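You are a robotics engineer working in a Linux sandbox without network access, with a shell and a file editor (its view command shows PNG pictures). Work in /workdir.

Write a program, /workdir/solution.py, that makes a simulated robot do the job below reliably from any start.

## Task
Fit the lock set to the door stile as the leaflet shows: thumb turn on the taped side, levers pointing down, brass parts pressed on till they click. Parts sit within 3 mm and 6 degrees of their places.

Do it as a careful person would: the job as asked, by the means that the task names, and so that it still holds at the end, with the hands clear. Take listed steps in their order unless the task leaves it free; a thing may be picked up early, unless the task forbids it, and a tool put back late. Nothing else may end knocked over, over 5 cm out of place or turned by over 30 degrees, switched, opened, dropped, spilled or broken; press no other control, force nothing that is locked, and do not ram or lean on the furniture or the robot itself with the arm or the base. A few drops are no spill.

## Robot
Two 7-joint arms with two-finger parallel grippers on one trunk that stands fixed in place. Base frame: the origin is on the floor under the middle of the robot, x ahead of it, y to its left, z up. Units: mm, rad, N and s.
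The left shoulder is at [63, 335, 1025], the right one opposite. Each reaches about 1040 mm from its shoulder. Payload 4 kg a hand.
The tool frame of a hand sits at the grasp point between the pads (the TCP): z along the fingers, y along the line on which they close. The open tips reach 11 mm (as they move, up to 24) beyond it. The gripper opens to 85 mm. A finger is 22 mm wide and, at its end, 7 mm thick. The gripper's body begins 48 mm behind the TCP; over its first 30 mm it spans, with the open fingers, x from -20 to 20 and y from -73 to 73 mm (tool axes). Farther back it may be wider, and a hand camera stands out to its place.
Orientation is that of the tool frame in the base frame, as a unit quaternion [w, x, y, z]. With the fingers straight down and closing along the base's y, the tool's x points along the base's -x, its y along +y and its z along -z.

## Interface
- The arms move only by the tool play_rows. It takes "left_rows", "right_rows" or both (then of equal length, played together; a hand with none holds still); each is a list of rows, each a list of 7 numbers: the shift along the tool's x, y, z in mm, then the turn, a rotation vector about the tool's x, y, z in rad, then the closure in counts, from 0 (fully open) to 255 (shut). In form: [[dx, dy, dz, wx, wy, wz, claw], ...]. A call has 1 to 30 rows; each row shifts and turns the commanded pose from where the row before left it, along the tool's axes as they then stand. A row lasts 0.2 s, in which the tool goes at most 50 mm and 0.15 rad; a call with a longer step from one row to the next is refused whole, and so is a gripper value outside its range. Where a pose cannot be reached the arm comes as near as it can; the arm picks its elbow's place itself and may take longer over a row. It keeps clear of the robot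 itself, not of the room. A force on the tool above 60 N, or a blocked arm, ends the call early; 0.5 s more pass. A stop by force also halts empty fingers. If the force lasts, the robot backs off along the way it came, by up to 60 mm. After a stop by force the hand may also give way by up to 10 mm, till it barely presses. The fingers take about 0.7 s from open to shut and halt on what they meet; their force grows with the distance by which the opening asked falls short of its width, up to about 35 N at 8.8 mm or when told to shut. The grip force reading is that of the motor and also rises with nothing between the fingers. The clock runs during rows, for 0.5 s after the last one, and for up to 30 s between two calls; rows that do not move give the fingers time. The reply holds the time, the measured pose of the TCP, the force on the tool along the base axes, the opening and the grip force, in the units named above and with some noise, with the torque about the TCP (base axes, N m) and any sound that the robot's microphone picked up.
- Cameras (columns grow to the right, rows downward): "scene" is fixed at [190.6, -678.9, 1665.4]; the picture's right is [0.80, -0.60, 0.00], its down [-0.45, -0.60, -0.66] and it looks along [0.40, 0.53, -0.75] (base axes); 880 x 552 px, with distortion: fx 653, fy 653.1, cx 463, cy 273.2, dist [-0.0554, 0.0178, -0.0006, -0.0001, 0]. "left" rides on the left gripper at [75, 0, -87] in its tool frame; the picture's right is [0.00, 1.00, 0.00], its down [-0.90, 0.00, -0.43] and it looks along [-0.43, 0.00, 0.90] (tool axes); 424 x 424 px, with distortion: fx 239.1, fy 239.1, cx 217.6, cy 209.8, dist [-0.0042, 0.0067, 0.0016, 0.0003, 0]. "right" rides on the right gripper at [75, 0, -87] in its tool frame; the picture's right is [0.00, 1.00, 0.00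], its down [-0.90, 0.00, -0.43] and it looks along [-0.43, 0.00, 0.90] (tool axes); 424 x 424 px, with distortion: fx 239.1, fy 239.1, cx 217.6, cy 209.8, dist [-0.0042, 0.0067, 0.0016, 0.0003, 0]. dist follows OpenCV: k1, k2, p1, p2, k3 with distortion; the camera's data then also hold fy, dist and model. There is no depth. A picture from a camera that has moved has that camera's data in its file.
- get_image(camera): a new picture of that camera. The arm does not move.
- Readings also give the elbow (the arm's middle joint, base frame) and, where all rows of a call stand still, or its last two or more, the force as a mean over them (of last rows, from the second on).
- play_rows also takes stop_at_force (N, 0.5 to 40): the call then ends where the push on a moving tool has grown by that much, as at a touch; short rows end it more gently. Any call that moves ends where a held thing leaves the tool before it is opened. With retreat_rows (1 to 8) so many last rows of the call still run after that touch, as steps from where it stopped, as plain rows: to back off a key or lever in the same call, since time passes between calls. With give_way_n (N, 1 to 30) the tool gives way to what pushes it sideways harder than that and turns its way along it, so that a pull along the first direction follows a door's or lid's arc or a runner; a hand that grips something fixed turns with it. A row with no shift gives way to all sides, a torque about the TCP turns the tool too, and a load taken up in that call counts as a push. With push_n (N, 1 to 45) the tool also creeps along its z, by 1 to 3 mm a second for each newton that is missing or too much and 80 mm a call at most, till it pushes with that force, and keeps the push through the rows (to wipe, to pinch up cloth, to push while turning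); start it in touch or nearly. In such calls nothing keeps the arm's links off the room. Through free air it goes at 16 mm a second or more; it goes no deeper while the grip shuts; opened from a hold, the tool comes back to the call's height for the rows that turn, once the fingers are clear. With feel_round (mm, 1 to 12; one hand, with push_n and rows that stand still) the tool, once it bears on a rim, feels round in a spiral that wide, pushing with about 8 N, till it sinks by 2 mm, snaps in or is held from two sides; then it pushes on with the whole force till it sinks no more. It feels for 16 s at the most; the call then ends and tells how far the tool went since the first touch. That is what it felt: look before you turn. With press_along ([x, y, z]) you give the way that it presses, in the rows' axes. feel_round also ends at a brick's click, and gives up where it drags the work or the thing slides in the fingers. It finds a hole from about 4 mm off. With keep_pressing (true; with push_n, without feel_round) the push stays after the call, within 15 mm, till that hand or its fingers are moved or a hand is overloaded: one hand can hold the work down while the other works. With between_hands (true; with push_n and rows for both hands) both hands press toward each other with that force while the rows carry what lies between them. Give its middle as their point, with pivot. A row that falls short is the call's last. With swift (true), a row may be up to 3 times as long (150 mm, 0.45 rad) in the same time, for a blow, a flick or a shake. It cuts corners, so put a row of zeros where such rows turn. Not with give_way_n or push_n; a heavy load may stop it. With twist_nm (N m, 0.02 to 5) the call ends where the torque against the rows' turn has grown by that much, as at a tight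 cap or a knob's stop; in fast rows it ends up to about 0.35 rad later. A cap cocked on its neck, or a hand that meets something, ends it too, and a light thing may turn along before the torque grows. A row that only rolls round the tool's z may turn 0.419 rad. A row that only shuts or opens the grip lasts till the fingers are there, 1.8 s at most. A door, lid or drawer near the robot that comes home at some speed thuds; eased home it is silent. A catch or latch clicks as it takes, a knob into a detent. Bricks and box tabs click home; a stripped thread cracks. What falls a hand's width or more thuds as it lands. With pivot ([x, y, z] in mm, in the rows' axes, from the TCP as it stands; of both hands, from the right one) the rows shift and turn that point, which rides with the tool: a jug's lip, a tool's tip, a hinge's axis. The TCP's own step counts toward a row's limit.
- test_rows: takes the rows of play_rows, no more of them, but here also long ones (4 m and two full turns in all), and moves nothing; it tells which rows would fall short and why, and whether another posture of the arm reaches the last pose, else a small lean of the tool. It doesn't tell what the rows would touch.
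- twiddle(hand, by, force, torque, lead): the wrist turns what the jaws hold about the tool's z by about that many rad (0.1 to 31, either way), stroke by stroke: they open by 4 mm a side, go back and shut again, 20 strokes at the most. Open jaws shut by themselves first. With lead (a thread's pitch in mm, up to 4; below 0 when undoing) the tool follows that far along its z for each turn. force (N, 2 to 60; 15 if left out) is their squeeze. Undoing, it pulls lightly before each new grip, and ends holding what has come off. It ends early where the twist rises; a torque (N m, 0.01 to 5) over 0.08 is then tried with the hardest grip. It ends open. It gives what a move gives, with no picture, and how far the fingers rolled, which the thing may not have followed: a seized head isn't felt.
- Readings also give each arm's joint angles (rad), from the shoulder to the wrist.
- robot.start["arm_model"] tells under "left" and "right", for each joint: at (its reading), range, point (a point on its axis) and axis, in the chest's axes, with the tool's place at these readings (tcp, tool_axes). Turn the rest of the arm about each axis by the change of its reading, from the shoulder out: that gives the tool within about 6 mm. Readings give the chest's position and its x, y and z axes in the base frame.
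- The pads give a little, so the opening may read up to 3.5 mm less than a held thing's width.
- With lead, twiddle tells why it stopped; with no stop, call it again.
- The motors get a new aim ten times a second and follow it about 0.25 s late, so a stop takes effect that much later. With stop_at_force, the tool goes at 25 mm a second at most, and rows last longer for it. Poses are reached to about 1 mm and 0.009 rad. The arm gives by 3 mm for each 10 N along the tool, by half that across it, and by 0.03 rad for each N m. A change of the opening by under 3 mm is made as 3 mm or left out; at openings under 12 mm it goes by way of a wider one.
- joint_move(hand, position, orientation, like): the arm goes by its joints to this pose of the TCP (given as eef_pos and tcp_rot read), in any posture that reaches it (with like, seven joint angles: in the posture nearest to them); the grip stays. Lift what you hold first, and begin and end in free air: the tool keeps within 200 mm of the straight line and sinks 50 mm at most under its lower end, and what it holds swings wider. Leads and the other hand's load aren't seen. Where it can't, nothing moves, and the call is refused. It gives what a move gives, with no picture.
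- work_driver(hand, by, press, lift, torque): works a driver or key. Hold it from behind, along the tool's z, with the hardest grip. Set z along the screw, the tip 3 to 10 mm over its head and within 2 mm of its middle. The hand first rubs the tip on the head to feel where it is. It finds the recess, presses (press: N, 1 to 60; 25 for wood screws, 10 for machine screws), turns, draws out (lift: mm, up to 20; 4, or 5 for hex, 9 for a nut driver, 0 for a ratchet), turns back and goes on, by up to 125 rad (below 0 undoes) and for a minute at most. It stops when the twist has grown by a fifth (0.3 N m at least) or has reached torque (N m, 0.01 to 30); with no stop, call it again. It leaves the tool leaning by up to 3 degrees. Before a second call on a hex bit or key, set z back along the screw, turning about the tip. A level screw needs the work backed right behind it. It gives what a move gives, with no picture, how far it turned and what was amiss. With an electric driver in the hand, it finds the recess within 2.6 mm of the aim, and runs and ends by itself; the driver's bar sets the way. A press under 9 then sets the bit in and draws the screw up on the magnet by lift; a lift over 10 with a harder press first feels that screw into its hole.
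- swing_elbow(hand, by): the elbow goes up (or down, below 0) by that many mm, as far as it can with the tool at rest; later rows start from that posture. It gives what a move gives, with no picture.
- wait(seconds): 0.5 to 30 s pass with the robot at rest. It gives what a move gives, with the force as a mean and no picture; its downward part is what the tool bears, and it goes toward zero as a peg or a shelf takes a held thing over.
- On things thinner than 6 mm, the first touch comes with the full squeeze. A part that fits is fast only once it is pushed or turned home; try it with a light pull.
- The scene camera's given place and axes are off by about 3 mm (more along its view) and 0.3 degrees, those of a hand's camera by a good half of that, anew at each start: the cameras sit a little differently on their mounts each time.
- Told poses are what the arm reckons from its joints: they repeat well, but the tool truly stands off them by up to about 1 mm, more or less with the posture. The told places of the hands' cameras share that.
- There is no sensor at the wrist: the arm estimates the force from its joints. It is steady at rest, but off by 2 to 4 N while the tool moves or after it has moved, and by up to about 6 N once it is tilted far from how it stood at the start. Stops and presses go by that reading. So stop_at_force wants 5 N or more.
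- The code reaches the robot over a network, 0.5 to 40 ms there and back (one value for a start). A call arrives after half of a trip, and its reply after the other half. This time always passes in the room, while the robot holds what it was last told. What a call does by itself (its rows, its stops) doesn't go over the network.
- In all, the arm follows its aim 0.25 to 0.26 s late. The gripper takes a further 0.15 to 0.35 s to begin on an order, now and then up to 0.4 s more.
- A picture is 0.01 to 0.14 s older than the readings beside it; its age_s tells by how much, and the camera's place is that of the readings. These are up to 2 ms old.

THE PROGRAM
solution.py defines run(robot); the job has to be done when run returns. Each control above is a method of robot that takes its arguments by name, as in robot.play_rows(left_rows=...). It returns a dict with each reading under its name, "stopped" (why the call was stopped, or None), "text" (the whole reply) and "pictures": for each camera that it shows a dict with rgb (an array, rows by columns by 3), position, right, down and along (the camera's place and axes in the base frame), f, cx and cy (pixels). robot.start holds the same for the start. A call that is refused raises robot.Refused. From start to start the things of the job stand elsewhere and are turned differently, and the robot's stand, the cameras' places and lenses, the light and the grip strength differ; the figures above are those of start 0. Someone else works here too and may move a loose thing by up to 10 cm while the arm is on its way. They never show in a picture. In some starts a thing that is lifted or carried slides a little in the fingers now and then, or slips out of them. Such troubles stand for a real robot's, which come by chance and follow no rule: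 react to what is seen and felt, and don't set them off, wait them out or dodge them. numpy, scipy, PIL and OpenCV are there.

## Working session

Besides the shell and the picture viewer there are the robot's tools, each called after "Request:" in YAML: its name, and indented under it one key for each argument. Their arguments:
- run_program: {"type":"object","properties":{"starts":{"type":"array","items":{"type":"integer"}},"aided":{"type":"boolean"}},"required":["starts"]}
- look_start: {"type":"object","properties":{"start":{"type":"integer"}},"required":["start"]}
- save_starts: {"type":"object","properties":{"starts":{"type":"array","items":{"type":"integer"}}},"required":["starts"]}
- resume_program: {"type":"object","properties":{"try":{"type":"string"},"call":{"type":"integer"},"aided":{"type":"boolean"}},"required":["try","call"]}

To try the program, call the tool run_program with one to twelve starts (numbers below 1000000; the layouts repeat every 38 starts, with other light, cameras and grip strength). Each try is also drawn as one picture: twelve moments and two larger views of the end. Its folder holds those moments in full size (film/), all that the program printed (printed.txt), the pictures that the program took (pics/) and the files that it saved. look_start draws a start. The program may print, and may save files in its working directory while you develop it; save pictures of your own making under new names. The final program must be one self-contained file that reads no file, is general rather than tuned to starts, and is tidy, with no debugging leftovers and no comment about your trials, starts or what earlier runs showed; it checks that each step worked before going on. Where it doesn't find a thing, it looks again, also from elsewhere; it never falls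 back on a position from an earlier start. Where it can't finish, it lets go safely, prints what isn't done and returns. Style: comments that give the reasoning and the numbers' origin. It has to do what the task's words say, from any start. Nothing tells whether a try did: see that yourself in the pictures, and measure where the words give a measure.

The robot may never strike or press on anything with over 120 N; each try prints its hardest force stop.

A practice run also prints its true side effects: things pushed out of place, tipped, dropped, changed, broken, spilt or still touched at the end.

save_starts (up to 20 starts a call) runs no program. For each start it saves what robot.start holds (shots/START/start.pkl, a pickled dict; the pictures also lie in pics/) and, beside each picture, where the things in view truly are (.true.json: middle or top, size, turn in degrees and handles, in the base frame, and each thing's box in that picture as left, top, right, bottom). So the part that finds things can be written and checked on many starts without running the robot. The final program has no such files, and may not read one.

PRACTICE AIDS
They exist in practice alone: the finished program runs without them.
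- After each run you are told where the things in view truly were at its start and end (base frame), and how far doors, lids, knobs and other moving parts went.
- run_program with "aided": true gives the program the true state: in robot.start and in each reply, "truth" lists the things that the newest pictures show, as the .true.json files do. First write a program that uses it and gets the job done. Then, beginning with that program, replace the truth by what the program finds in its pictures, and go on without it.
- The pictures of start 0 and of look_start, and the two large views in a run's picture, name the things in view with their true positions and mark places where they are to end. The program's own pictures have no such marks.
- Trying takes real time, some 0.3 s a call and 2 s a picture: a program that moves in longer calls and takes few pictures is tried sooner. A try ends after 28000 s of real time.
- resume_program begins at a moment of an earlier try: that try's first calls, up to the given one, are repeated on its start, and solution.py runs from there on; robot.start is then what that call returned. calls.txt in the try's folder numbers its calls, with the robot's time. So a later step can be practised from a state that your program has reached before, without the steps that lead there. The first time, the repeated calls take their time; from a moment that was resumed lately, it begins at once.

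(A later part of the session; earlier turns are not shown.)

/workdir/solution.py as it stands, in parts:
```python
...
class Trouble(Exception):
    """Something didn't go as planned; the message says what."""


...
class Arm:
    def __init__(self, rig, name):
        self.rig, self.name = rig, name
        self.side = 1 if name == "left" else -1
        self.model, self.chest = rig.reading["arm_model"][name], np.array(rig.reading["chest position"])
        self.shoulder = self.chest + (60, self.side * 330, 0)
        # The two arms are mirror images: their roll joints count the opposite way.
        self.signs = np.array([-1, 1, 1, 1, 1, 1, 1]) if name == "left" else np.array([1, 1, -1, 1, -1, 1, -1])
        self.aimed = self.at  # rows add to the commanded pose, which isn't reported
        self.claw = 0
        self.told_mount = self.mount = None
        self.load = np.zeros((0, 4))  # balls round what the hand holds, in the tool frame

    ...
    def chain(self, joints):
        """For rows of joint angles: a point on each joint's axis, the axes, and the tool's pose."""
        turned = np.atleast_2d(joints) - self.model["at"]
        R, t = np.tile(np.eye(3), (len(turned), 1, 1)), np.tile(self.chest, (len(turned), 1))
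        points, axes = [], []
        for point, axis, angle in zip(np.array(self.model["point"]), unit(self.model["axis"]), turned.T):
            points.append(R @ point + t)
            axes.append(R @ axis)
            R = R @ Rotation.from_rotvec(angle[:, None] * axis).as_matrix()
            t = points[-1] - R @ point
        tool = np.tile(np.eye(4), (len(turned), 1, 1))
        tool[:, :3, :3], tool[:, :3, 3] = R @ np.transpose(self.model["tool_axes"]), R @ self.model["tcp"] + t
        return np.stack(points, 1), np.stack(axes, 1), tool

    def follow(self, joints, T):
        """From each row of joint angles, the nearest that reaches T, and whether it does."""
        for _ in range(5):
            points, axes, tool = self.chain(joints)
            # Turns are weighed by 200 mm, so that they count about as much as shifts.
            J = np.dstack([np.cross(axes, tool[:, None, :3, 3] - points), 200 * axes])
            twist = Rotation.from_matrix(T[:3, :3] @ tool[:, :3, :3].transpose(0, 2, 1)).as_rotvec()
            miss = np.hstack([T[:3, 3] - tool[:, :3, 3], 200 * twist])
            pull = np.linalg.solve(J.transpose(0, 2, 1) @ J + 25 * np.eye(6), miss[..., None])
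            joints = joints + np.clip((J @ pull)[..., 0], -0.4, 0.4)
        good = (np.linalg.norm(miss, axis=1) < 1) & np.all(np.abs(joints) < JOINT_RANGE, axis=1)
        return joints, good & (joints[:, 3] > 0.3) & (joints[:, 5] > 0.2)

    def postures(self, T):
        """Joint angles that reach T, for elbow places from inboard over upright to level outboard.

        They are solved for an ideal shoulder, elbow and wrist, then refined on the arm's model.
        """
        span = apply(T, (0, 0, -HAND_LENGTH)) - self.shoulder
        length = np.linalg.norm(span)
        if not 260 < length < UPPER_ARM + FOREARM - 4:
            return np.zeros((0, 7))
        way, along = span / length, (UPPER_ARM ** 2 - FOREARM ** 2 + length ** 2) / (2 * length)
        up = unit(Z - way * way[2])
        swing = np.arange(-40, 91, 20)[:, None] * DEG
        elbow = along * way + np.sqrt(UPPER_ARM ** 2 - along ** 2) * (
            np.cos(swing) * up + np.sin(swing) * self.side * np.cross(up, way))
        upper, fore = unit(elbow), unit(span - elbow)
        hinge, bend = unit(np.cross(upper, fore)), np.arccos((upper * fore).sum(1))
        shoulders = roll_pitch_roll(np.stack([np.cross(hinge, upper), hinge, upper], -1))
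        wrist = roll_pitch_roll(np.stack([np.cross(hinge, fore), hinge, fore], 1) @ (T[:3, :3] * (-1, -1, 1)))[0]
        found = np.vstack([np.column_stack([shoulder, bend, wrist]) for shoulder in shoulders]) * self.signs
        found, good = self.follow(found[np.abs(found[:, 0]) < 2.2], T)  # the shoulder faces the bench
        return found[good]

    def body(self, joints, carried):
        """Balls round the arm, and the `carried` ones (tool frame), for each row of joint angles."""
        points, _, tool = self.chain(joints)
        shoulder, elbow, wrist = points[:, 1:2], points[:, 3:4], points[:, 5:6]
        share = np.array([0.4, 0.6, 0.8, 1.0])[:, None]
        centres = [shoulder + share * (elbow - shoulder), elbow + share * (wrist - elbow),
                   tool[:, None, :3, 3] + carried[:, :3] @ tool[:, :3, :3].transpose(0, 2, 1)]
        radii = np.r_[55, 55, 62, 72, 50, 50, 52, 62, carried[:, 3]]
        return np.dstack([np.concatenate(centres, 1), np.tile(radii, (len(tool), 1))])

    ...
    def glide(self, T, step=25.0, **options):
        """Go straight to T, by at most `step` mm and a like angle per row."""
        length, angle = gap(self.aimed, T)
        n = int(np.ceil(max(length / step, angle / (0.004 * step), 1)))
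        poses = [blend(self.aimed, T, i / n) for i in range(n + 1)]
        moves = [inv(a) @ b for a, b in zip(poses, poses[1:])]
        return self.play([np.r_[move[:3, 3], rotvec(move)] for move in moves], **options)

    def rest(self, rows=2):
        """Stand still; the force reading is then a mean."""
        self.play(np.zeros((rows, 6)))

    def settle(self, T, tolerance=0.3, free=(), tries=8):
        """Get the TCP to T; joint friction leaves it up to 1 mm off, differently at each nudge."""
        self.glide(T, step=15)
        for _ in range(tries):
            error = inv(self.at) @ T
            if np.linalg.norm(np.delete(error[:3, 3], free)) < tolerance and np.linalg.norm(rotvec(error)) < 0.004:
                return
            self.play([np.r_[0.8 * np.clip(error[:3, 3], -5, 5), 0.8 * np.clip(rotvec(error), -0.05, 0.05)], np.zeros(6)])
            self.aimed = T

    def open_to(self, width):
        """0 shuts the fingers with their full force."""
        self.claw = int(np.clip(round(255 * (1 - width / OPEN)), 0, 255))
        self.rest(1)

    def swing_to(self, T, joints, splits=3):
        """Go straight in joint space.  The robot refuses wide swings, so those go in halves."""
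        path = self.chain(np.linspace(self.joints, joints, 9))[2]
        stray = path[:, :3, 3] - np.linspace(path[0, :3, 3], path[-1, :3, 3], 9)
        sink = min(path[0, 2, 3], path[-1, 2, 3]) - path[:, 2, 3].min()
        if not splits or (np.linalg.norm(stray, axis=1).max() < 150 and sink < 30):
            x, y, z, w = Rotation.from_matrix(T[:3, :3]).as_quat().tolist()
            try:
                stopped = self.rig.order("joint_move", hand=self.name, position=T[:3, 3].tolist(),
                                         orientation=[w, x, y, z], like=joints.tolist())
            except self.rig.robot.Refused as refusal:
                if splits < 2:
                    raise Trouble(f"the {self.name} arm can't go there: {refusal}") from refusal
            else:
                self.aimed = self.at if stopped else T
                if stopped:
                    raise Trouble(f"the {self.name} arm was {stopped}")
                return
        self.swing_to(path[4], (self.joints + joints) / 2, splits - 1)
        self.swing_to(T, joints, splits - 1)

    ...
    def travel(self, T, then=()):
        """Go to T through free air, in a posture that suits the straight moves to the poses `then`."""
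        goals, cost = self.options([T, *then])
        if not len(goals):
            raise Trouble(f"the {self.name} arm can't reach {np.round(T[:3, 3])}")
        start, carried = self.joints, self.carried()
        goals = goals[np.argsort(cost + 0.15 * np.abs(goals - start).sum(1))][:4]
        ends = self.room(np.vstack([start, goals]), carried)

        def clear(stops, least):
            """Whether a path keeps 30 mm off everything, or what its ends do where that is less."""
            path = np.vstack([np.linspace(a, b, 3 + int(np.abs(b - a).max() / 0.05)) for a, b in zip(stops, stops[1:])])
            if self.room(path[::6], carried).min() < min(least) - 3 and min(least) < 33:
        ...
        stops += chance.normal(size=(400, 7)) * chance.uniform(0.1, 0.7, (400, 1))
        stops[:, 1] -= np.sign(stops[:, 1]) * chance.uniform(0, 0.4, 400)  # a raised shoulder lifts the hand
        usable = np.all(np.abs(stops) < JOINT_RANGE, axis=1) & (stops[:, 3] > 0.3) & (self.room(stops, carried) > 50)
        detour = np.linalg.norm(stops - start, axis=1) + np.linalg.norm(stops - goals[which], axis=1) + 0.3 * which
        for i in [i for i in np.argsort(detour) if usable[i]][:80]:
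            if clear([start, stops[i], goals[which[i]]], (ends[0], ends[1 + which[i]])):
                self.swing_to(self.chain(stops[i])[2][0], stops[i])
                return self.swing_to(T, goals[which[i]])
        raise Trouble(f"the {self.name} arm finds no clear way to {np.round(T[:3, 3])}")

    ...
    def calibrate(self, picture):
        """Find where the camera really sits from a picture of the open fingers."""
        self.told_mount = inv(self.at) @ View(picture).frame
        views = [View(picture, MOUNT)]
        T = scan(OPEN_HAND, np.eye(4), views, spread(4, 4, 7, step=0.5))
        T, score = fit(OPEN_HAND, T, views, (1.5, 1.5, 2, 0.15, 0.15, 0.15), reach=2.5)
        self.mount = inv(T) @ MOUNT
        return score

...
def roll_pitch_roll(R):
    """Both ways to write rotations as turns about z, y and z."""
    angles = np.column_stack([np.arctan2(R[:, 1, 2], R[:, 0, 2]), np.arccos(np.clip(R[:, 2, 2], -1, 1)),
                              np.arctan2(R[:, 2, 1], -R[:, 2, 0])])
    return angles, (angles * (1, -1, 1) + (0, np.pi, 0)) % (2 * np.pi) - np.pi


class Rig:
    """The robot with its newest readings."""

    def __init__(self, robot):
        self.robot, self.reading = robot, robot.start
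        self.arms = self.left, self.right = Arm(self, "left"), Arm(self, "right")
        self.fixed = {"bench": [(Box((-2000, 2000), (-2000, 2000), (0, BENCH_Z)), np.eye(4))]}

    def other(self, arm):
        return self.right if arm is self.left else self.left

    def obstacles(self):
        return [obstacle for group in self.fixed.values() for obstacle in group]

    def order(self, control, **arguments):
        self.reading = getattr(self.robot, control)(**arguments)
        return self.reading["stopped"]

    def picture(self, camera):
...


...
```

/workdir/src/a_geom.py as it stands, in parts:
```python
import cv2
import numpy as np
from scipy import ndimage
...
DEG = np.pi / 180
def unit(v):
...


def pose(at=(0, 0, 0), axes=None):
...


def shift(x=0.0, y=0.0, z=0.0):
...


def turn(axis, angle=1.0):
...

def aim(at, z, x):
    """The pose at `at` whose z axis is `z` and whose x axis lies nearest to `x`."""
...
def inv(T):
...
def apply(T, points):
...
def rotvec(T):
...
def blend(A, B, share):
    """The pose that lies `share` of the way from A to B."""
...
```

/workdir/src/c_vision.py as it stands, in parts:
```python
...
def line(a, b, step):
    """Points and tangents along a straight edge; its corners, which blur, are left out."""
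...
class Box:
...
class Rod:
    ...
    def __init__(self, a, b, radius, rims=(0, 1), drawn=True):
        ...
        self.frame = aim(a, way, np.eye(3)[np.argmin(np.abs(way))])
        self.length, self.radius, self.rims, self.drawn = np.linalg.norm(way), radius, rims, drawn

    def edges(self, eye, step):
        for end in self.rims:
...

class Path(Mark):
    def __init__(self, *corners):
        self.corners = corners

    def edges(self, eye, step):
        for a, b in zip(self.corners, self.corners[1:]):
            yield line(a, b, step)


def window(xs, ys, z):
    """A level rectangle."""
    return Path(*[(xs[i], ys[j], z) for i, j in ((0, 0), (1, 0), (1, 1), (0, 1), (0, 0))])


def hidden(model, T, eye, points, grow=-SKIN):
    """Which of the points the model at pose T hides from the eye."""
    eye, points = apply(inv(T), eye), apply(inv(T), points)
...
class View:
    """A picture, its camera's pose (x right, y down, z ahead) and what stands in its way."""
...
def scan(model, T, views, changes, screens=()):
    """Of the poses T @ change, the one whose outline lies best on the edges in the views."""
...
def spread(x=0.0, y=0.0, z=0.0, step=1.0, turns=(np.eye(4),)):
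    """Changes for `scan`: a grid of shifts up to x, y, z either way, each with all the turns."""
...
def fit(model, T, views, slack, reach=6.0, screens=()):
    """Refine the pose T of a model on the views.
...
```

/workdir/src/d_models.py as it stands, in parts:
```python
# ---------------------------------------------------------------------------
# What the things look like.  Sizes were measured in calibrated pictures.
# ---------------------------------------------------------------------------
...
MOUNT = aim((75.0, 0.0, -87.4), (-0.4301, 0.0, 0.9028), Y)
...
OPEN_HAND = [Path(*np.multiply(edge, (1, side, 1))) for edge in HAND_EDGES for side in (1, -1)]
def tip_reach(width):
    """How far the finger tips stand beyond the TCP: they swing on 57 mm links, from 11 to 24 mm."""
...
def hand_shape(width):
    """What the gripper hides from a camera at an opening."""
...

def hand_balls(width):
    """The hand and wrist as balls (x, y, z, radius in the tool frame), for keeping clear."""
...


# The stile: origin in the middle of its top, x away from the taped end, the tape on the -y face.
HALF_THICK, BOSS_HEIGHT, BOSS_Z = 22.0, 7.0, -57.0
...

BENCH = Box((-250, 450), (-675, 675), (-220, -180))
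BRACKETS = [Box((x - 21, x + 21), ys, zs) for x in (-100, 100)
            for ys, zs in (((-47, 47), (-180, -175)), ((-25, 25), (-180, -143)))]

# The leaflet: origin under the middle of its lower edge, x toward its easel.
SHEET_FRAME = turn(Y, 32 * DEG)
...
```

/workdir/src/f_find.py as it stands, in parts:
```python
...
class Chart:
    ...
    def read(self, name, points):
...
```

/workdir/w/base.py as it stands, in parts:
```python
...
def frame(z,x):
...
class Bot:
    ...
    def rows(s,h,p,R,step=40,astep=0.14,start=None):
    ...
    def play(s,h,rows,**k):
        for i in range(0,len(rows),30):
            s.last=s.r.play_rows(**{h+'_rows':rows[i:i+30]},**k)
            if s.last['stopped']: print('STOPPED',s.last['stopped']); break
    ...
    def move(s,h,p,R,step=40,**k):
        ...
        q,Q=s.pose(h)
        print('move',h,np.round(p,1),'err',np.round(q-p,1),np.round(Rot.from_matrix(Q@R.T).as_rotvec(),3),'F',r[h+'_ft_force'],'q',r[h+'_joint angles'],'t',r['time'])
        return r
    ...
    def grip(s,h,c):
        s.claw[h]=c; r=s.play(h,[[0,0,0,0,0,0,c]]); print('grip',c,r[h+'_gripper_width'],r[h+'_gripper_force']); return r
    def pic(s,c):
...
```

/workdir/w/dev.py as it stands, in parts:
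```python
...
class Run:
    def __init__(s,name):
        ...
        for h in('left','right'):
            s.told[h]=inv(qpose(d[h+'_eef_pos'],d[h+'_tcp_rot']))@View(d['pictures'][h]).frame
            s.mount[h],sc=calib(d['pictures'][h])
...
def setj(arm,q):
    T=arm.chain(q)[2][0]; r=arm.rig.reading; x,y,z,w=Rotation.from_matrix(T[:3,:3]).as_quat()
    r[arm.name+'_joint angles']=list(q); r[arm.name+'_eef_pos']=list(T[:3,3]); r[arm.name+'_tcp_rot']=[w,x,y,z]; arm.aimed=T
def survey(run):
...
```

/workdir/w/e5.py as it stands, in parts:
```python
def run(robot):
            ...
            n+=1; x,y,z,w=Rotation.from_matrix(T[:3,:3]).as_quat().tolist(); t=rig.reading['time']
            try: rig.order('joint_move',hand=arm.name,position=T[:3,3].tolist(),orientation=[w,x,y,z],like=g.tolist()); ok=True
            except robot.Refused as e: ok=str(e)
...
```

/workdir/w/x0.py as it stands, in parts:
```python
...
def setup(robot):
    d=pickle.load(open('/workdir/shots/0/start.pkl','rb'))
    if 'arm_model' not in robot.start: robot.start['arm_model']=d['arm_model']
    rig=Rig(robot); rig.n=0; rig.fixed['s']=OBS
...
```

```bash
cd /workdir && python3 - <<'EOF'
import re
# ---- vision: bounds of solids, posed solids
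s=open('src/c_vision.py').read()
s=s.replace('''        self.length, self.radius, self.rims, self.drawn = np.linalg.norm(way), radius, rims, drawn
''','''        self.length, self.radius, self.rims, self.drawn = np.linalg.norm(way), radius, rims, drawn
        self.low, self.high = np.array([(-radius, -radius, 0), (radius, radius, self.length)])
''')
s=s.replace('''class Path(Mark):
    def __init__(self, *corners):
        self.corners = corners

    def edges(self, eye, step):
        for a, b in zip(self.corners, self.corners[1:]):
            yield line(a, b, step)
''','''class Path(Mark):
    def __init__(self, *corners):
        self.corners, self.frame = corners, np.eye(4)

    def edges(self, eye, step):
        for a, b in zip(self.corners, self.corners[1:]):
            yield line(*apply(self.frame, [a, b]), step)


def posed(model, T):
    """A copy of a model, moved by T within its frame."""
    model = [copy.copy(solid) for solid in model]
    for solid in model:
        solid.frame = T @ solid.frame
    return model
''')
open('src/c_vision.py','w').write(s)
s=open('src/a_geom.py').read()
s=s.replace('import cv2\n','import copy\n\nimport cv2\n',1)
open('src/a_geom.py','w').write(s)

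s=open('src/d_models.py').read()
a=s.index('def hand_balls'); b=s.index('# The stile: origin')
s=s[:a]+'''WRIST_BALLS = np.array([(0, 0, -230, 39), (0, 0, -265, 39)], float)


def finger_balls(width):
    """The fingers as balls (x, y, z, radius in the tool frame), for keeping clear."""
    half, tip, balls = width / 2, tip_reach(width), []
    for side in (1, -1):
        balls += [(x, side * (half + 3.5), tip - z, 3.5) for x in (-7.5, 0, 7.5) for z in (3.5, 12, 22, 34)]
        balls += [(0, side * (half + 7), tip - z, 8) for z in (13, 24, 34)]
    return np.array(balls, float)


def palm_balls(width):
    """The rest of the hand: knuckles, body, camera and wrist."""
    half, tip = width / 2, tip_reach(width)
    balls = [(0, 0, z, 39) for z in (-125, -160, -195)] + [(80, 0, -98, 22), (-43, 0, -102, 23), (0, 0, -68, 20)]
    for side in (1, -1):
        balls += [(x, side * (half + y), tip - 47, 9) for x in (-9, 9) for y in (8, 23)]
        balls += [(0, side * 58, -68 - 0.2 * width, 14), (0, side * 28, -80, 20), (57, side * 30, -158, 26)]
    return np.vstack([balls, WRIST_BALLS])


def hand_balls(width):
    return np.vstack([finger_balls(width), palm_balls(width)])


'''+s[b:]
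s=s.replace('''BENCH = Box((-250, 450), (-675, 675), (-220, -180))
''','''BENCH = Box((-250, 450), (-675, 675), (-220, -180))
# The wall to the right of the bench, and the one behind it with the bench's back board.
WALLS = [Box((-1000, 600), (-900, -700), (-900, 900)), Box((470, 600), (-900, 900), (-900, 900)),
         Box((430, 470), (-675, 675), (-180, -90))]
''')
open('src/d_models.py','w').write(s)
EOF
cat > src/e_arm.py <<'EOF'
# ---------------------------------------------------------------------------
# Moving.  The robot doesn't keep clear of the room, so postures are chosen here.
# ---------------------------------------------------------------------------

# Link lengths and joint ranges (less a margin) from the robot's arm model.
UPPER_ARM, FOREARM, HAND_LENGTH = 420.8, 314.4, 309.5
JOINT_RANGE = np.array([2.95, 2.1, 2.95, 2.45, 2.95, 1.97, 2.95])
OPEN = 85.0
TOUCH = 6.0  # N; the force reading wanders by up to 4 N while the tool moves
STIFFNESS = 2.2  # N per mm by which the aim lies beyond a blocked tool


class Trouble(Exception):
    """Something didn't go as planned; the message says what."""


def placed(T, balls):
    return np.column_stack([apply(T, balls[:, :3]), balls[:, 3]])


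def between(balls, others):
    """The least gap from each set of balls (..., n, 4) to other balls (m, 4)."""
    gaps = (cdist(balls[..., :3].reshape(-1, 3), others[:, :3]) - others[:, 3]).min(1)
    return (gaps.reshape(balls.shape[:-1]) - balls[..., 3]).min(-1)


class Room:
    """What stands about, as the boxes round each thing's solids."""

    def __init__(self):
        self.things = {}

    def put(self, key, model, T):
        solids = [solid for solid in model if not isinstance(solid, Mark)]
        frames = [inv(T @ solid.frame @ pose((solid.low + solid.high) / 2))[:3] for solid in solids]
        self.things[key] = np.array(frames), np.array([(solid.high - solid.low) / 2 for solid in solids])

    def remove(self, key):
        self.things.pop(key, None)

    def gap(self, balls, skip=None):
        """The least gap from each set of balls (..., n, 4) to any thing but `skip`."""
        frames, halves = map(np.concatenate, zip(*(boxes for key, boxes in self.things.items() if key is not skip)))
        local = balls[..., :3] @ frames[:, :, :3].reshape(-1, 3).T + frames[:, :, 3].ravel()
        out = np.abs(local.reshape(*balls.shape[:-1], -1, 3)) - halves
        gaps = np.linalg.norm(np.maximum(out, 0), axis=-1) + np.minimum(out.max(-1), 0)
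        return (gaps.min(-1) - balls[..., 3]).min(-1)


def roll_pitch_roll(R):
    """Both ways to write rotations as turns about z, y and z."""
    angles = np.column_stack([np.arctan2(R[:, 1, 2], R[:, 0, 2]), np.arccos(np.clip(R[:, 2, 2], -1, 1)),
                              np.arctan2(R[:, 2, 1], -R[:, 2, 0])])
    return angles, (angles * (1, -1, 1) + (0, np.pi, 0)) % (2 * np.pi) - np.pi


class Arm:
    def __init__(self, rig, name):
        self.rig, self.name = rig, name
        self.side = 1 if name == "left" else -1
        self.model, self.chest = rig.reading["arm_model"][name], np.array(rig.reading["chest position"])
        self.shoulder = self.chest + (60, self.side * 330, 0)
        # The two arms are mirror images: their roll joints count the opposite way.
        self.signs = np.array([-1, 1, 1, 1, 1, 1, 1]) if name == "left" else np.array([1, 1, -1, 1, -1, 1, -1])
        self.aimed = self.at  # rows add to the commanded pose, which isn't reported
        self.haven = self.at  # the pose in free air from which the hand last went in among things
        self.idle_force = np.zeros(3)
        self.claw = 0
        self.load = np.zeros((0, 4))  # balls round what the hand holds, in the tool frame
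        self.told_mount = self.mount = None

    @property
    def other(self):
        return self.rig.arm(-self.side)

    @property
    def at(self):
        w, x, y, z = self.rig.reading[self.name + "_tcp_rot"]
        return pose(self.rig.reading[self.name + "_eef_pos"], Rotation.from_quat([x, y, z, w]).as_matrix())

    @property
    def joints(self):
        return np.array(self.rig.reading[self.name + "_joint angles"])

    @property
    def width(self):
        return float(np.clip(self.rig.reading[self.name + "_gripper_width"], 0, OPEN))

    @property
    def force(self):
        return np.array(self.rig.reading[self.name + "_ft_force"])

    # -- kinematics --

    def chain(self, joints):
        """For rows of joint angles: a point on each joint's axis, the axes, and the tool's pose."""
        turned = np.atleast_2d(joints) - self.model["at"]
        ways = unit(self.model["axis"])
        turns = Rotation.from_rotvec((turned[..., None] * ways).reshape(-1, 3)).as_matrix().reshape(-1, 7, 3, 3)
        R, t = np.tile(np.eye(3), (len(turned), 1, 1)), np.tile(self.chest, (len(turned), 1))
        points, axes = [], []
        for joint, point in enumerate(np.array(self.model["point"])):
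            points.append(R @ point + t)
            axes.append(R @ ways[joint])
            R = R @ turns[:, joint]
            t = points[-1] - R @ point
        tool = np.tile(np.eye(4), (len(turned), 1, 1))
        tool[:, :3, :3], tool[:, :3, 3] = R @ np.transpose(self.model["tool_axes"]), R @ self.model["tcp"] + t
        return np.stack(points, 1), np.stack(axes, 1), tool

    def follow(self, joints, T):
        """From each row of joint angles, the nearest that reaches T, and whether it does."""
        for _ in range(6):
            points, axes, tool = self.chain(joints)
            # Turns are weighed by 200 mm, so that they count about as much as shifts.
            twist = Rotation.from_matrix(T[:3, :3] @ tool[:, :3, :3].transpose(0, 2, 1)).as_rotvec()
            miss = np.hstack([T[:3, 3] - tool[:, :3, 3], 200 * twist])
            reached = np.linalg.norm(miss, axis=1) < 1
            if reached.all():
                break
            J = np.dstack([np.cross(axes, tool[:, None, :3, 3] - points), 200 * axes])
            pull = np.linalg.solve(J.transpose(0, 2, 1) @ J + 25 * np.eye(6), miss[..., None])
            joints = joints + np.clip((J @ pull)[..., 0], -0.4, 0.4)
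        # A straight elbow or wrist is singular, and the robot won't swing through it.
        return joints, reached & np.all(np.abs(joints) < JOINT_RANGE, axis=1) & (joints[:, 3] > 0.3) & (joints[:, 5] > 0.2)

    def postures(self, T):
        """Joint angles that reach T, for elbow places from inboard over upright to level outboard.

        They are solved for an ideal shoulder, elbow and wrist, then refined on the arm's model.
        """
        span = apply(T, (0, 0, -HAND_LENGTH)) - self.shoulder
        length = np.linalg.norm(span)
        if not 260 < length < UPPER_ARM + FOREARM - 4:
            return np.zeros((0, 7))
        way, along = span / length, (UPPER_ARM ** 2 - FOREARM ** 2 + length ** 2) / (2 * length)
        up = unit(Z - way * way[2])
        swing = np.arange(-40, 91, 20)[:, None] * DEG
        elbow = along * way + np.sqrt(UPPER_ARM ** 2 - along ** 2) * (
            np.cos(swing) * up + np.sin(swing) * self.side * np.cross(up, way))
        upper, fore = unit(elbow), unit(span - elbow)
        hinge, bend = unit(np.cross(upper, fore)), np.arccos((upper * fore).sum(1))
        shoulders = roll_pitch_roll(np.stack([np.cross(hinge, upper), hinge, upper], -1))
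        wrist = roll_pitch_roll(np.stack([np.cross(hinge, fore), hinge, fore], 1) @ (T[:3, :3] * (-1, -1, 1)))[0]
        found = np.vstack([np.column_stack([shoulder, bend, wrist]) for shoulder in shoulders]) * self.signs
        found, good = self.follow(found[np.abs(found[:, 0]) < 2.2], T)  # the shoulder faces the bench
        return found[good]

    def body(self, joints, carried):
        """Balls round the arm, and the `carried` ones (tool frame), for each row of joint angles."""
        points, _, tool = self.chain(joints)
        shoulder, elbow, wrist = points[:, 1:2], points[:, 3:4], points[:, 5:6]
        share = np.array([0.4, 0.6, 0.8, 1.0])[:, None]
        centres = [shoulder + share * (elbow - shoulder), elbow + share * (wrist - elbow),
                   tool[:, None, :3, 3] + carried[:, :3] @ tool[:, :3, :3].transpose(0, 2, 1)]
        radii = np.r_[55, 55, 62, 72, 50, 50, 52, 62, carried[:, 3]]
        return np.dstack([np.concatenate(centres, 1), np.tile(radii, (len(tool), 1))])

    # -- orders --

    def play(self, rows, **options):
        """Play rows of six numbers; returns whether a touch that was asked for ended them."""
        for first in range(0, len(rows), 30):
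            part = [[float(v) for v in row] + [self.claw] for row in rows[first:first + 30]]
            stopped = self.rig.order(self, "play_rows", **{self.name + "_rows": part}, **options)
            if stopped and not options:
                raise Trouble(f"the {self.name} arm was {stopped}")
            if stopped or "push_n" in options:
                self.aimed = self.at
                return True
            for row in part:
                self.aimed = self.aimed @ shift(*row[:3]) @ turn(row[3:6])
        return False

    def glide(self, T, step=25.0, **options):
        """Go straight to T, by at most `step` mm and a like angle per row."""
        length, angle = gap(self.aimed, T)
        n = int(np.ceil(max(length / step, angle / (0.004 * step), 1)))
        poses = [blend(self.aimed, T, i / n) for i in range(n + 1)]
        moves = [inv(a) @ b for a, b in zip(poses, poses[1:])]
        return self.play([np.r_[move[:3, 3], rotvec(move)] for move in moves], **options)

    def creep(self, T, force=TOUCH):
        """Go slowly to T; returns whether the hand touched something on the way."""
        return self.glide(T, step=4.0, stop_at_force=force)

    def rest(self, rows=2):
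        """Stand still; the force reading is then a mean."""
        self.play(np.zeros((rows, 6)))

    def settle(self, T, tolerance=0.3):
        """Get the TCP to T; joint friction leaves it up to 1 mm off, differently at each nudge."""
        self.glide(T, step=15)
        for _ in range(8):
            error = inv(self.at) @ T
            if np.linalg.norm(error[:3, 3]) < tolerance and np.linalg.norm(rotvec(error)) < 0.004:
                return
            self.play([np.r_[0.8 * np.clip(error[:3, 3], -5, 5), 0.8 * np.clip(rotvec(error), -0.05, 0.05)], np.zeros(6)])
            self.aimed = T
        if gap(self.at, T)[0] > 2:
            raise Trouble(f"the {self.name} arm falls short of {np.round(T[:3, 3])}")

    def tare(self):
        """Note what the force reading shows in free air: up to 6 N, by the posture."""
        self.rest(3)
        self.idle_force = self.force

    def press(self, way, force, **options):
        """Push along `way` (base axes); the robot goes by its raw reading."""
        raw = float(np.clip(force - self.idle_force @ way, 5, 45))
        self.play(np.zeros((4, 6)), push_n=raw, press_along=(way @ self.at[:3, :3]).tolist(), **options)

    def relax(self, way):
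        """After a press the aim lies deep in the work: draw it back till the hand barely pushes."""
        for _ in range(5):
            push = (self.idle_force - self.force) @ way
            if push < 3:
                break
            self.play([np.r_[-min(push / STIFFNESS, 12) * way @ self.at[:3, :3], 0, 0, 0], np.zeros(6), np.zeros(6)])
        self.aimed = self.at

    def open_to(self, width):
        """0 shuts the fingers with their full force."""
        claw = int(np.clip(round(255 * (1 - width / OPEN)), 0, 255))
        if claw != self.claw:
            self.claw = claw
            self.rest(1)

    def withdraw(self):
        """Go back into free air by the way the hand came."""
        if gap(self.aimed, self.haven)[0] > 3:
            self.glide(self.haven, step=12)

    def swing(self, T, joints, splits=3):
        """Go straight in joint space, in halves where the swing is wide; False if the robot refuses."""
        path = self.chain(np.linspace(self.joints, joints, 9))[2]
        stray = path[:, :3, 3] - np.linspace(path[0, :3, 3], path[-1, :3, 3], 9)
        sink = min(path[0, 2, 3], path[-1, 2, 3]) - path[:, 2, 3].min()
        if not splits or (np.linalg.norm(stray, axis=1).max() < 150 and sink < 30):
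            x, y, z, w = Rotation.from_matrix(T[:3, :3]).as_quat().tolist()
            try:
                stopped = self.rig.order(self, "joint_move", hand=self.name, position=T[:3, 3].tolist(),
                                         orientation=[w, x, y, z], like=joints.tolist())
            except self.rig.robot.Refused:
                if splits < 2:
                    return False
            else:
                if stopped:
                    raise Trouble(f"the {self.name} arm was {stopped}")
                self.aimed = self.haven = T
                return True
        return self.swing(path[4], (self.joints + joints) / 2, splits - 1) and self.swing(T, joints, splits - 1)

    # -- planning --

    def carried(self):
        return np.vstack([hand_balls(self.width), self.load])

    def surround(self, with_other=True):
        """Balls round the robot's two columns and round the other arm."""
        balls = np.array([[*(arm.shoulder - z * Z), 60] for arm in self.rig.arms for z in (0, 100, 200)])
        return np.vstack([balls, self.other.body(self.other.joints, self.other.carried())[0]]) if with_other else balls

    def room(self, joints, carried, surround):
        """The least gap to the room and to the robot itself, per row of joint angles."""
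        balls = self.body(joints, carried)
        return np.minimum(self.rig.room.gap(balls), between(balls[:, 1:], surround) - 10)

    def awkwardness(self, joints, route, surround):
        """What it costs to go along the poses in straight moves from each posture (inf: it can't).

        A joint near its end, a nearly straight wrist or elbow and things near the arm all count.
        """
        cost = np.zeros(len(joints))
        for T in route if len(joints) else ():
            joints, good = self.follow(joints, T)
            room = self.room(joints, WRIST_BALLS, surround)
            strain = np.column_stack([np.abs(joints) - (JOINT_RANGE - 0.35), 0.45 - joints[:, 5], 0.55 - joints[:, 3]])
            here = 20 * (np.maximum(strain, 0) ** 2).sum(1) + np.maximum(70 - room, 0) / 25
            cost = np.maximum(cost, np.where(good & (room > 15), here, np.inf))
        return cost

    def effort(self, route):
        """The cost of a route in the best posture, with the other arm out of the way."""
        return self.awkwardness(self.postures(route[0]), route, self.surround(False)).min(initial=np.inf)

    def is_clear(self, path, surround):
        """Whether rows of joint angles keep 30 mm off everything, or what their ends do if that is less."""
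        carried = self.carried()
        tcp, ends = self.chain(path)[2][:, :3, 3], self.room(path[[0, -1]], carried, surround)
        need = np.min([ends[i] - 3 + 0.1 * np.linalg.norm(tcp - tcp[i], axis=1) for i in (0, -1)], axis=0)
        need = np.minimum(need, 30)
        return all(np.all(self.room(path[::every], carried, surround) >= need[::every]) for every in (6, 1))

    def courses(self, goals, surround):
        """Clear courses to one of the goal postures: straight swings first, then with a stop on the way."""
        start, chance = self.joints, self.rig.chance
        which = chance.integers(0, len(goals), 400)
        stops = start + chance.uniform(0.1, 0.9, (400, 1)) * (goals[which] - start)
        stops += chance.normal(size=(400, 7)) * chance.uniform(0.1, 0.7, (400, 1))
        stops[:, 1] -= np.sign(stops[:, 1]) * chance.uniform(0, 0.4, 400)  # a raised shoulder lifts the hand
        usable = np.all(np.abs(stops) < JOINT_RANGE, axis=1) & (stops[:, 3] > 0.3) & (stops[:, 5] > 0.2)
        detour = np.linalg.norm(stops - start, axis=1) + np.linalg.norm(stops - goals[which], axis=1) + 0.3 * which
        detours = [[stops[i], goals[which[i]]] for i in np.argsort(detour) if usable[i]]
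        for course in [[goal] for goal in goals] + detours[:150]:
            legs = [np.linspace(a, b, 3 + int(np.abs(b - a).max() / 0.05)) for a, b in zip([start] + course, course)]
            if self.is_clear(np.vstack(legs), surround):
                yield course

    def travel(self, T, then=()):
        """Go to T through free air, in a posture that suits the straight moves to the poses `then`."""
        self.withdraw()
        route, surround = [T, *then], self.surround()
        goals = self.postures(T)
        cost = self.awkwardness(goals, route, surround)
        if not np.isfinite(cost).any():
            raise Trouble(f"the {self.name} arm can't reach {np.round(T[:3, 3])}")
        length, angle = gap(self.at, T)
        if length < 120 and angle < 0.4:
            path = [self.joints]
            for share in np.linspace(0.2, 1, 5):
                path.append(self.follow(path[-1][None], blend(self.at, T, share))[0][0])
            if self.awkwardness(path[-1][None], route, surround)[0] < cost.min() + 0.4 and self.is_clear(np.array(path), surround):
                self.haven = T
                self.glide(T)
                return
        goals, cost = goals[np.isfinite(cost)], cost[np.isfinite(cost)]
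        for attempt in range(4):
            best = goals[np.argsort(cost + 0.15 * np.abs(goals - self.joints).sum(1))][:4]
            # After a refusal another course is tried, from wherever the arm has got to.
            for *stops, goal in itertools.islice(self.courses(best, surround), 2 * attempt, 2 * attempt + 1):
                if all(self.swing(self.chain(stop)[2][0], stop) for stop in stops) and self.swing(T, goal):
                    return
        raise Trouble(f"the {self.name} arm finds no clear way to {np.round(T[:3, 3])}")

    def park(self):
        """Go to a place high on the arm's own side, where it is out of the way."""
        T = pose((400, self.side * 380, 1150)) @ turn(Z, 0.5 * self.side) @ aim((0, 0, 0), -Z, -X)
        if gap(self.aimed, T)[0] > 3:
            self.travel(T)

    # -- the hand's camera --

    def calibrate(self, picture):
        """Find where the camera really sits from a picture of the open fingers."""
        self.told_mount = inv(self.at) @ View(picture).frame
        views = [View(picture, MOUNT)]
        T = scan(OPEN_HAND, np.eye(4), views, spread(4, 4, 7, step=0.5))
        self.mount = inv(fit(OPEN_HAND, T, views, (1.5, 1.5, 2, 0.15, 0.15, 0.15), reach=2.5)[0]) @ MOUNT

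    def view(self, picture):
        tool = View(picture).frame @ inv(self.told_mount)
        return View(picture, tool @ self.mount, [(hand_shape(self.width), tool)])

    def look(self):
        """Pictures are a little older than their poses, so the hand comes to rest first."""
        self.rest()
        return self.view(self.rig.picture(self.name))

    def look_at(self, point, distance, screens):
        """A view of a point on the bench, from as near above it as the arm comfortably gets."""
        best = np.inf, None
        for slant in (0, 12, 24, 36):
            for bearing in range(0, 360, 45) if slant else (0,):
                back = (turn(Z, bearing * DEG) @ turn(Y, slant * DEG))[:3, 2]
                eye = point + distance * back
                if any(hidden(model, T, eye, point[None] + 10 * Z, grow=15)[0] for model, T in screens):
                    continue
                for roll in range(0, 360, 45):
                    # Tipped by 9 degrees, since the fingers fill the bottom of the picture.
                    T = aim(eye, -back, turn(Z, roll * DEG)[:3, 0]) @ turn(X, -9 * DEG) @ inv(self.mount)
                    goals = self.postures(T) if self.rig.room.gap(placed(T, self.carried())) > 40 else np.zeros((0, 7))
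                    cost = self.awkwardness(goals, [T], self.surround()) + 0.15 * np.abs(goals - self.joints).sum(1)
                    best = min(best, (cost.min(initial=np.inf) + 0.03 * slant, T), key=lambda item: item[0])
            if best[0] < 0.03 * slant + 0.7:
                break
        if not np.isfinite(best[0]):
            raise Trouble(f"the {self.name} arm can't look at {np.round(point)}")
        self.travel(best[1])
        return self.look()


class Rig:
    """The robot with its newest readings."""

    def __init__(self, robot):
        self.robot, self.reading = robot, robot.start
        self.arms = Arm(self, "left"), Arm(self, "right")
        self.room = Room()
        self.heard = []
        self.chance = np.random.default_rng(0)

    def arm(self, side):
        return self.arms[0 if side > 0 else 1]

    def order(self, arm, control, **arguments):
        """Returns why the move was stopped, or None."""
        self.reading = getattr(self.robot, control)(**arguments)
        self.heard += re.findall(r"[a-z]+", str(self.reading.get("heard") or ""))
        stopped = self.reading["stopped"]
        if stopped:
            arm.aimed = arm.at
            if control == "joint_move":
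                arm.haven = arm.at
            if "left the tool" in stopped:
                raise Trouble("it slipped out of the fingers")
        return stopped

    def picture(self, camera):
        return self.robot.get_image(camera=camera)["pictures"][camera]


EOF
sed -i 's/^import copy$/import copy\nimport itertools\nimport re/' src/a_geom.py; grep -h -o "stopped[^']*" runs/01*/printed.txt | sort | uniq -c | sort -rn | head; grep -h '^  #' runs/01[0-6]*/printed.txt | cut -c1-260 | sed 's/^  # [0-9]* //' | sed 's/[0-9.]\+/N/g' | sort | uniq -c | sort -rn | head -12
```

```text
      3 stopped in row 7 (right hand): force
      3 stopped
      2 stopped in row 9 (right hand): force
      2 stopped in row 4 (right hand): force
      2 stopped in row 4 (left hand): force
      2 stopped in row 3 (right hand): the force on the tool changed by as much as was asked; the commanded pose now lies on the row
      1 stopped in row 9 (left hand): force
      1 stopped in row 5 (right hand): the held thing left the tool
      1 stopped in row 5 (right hand): force
      1 stopped in row 5 (left hand): force
     39 play_rows ['stops so far: N']
      9 play_rows ['stopped in row N (right hand): force']
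      6 play_rows ['stopped in row N (left hand): force']
      5 joint_move ['stops so far: N']
      3 play_rows ['heard: snap']
      1 play_rows ['the right tool went since the first touch: [-N, N, N]', 'stopped in row N (right hand): it sank and bears again, or is held from two sides']
      1 play_rows ['the right tool went since the first touch: [-N, N, -N]', 'stopped in row N (right hand): it sank and bears again, or is held from two sides; the commanded pose is now the measured one']
      1 play_rows ['stops so far: N', 'stopped in row N (right hand): the arm was blocked (hand on something outside)']
      1 play_rows ['stops so far: N', 'stopped in row N (right hand): force']
      1 play_rows ['stopped in row N (right hand): the held thing left the tool']
      1 play_rows ['heard: thud']
      1 play_rows ['heard: snap', 'stops so far: N']
```

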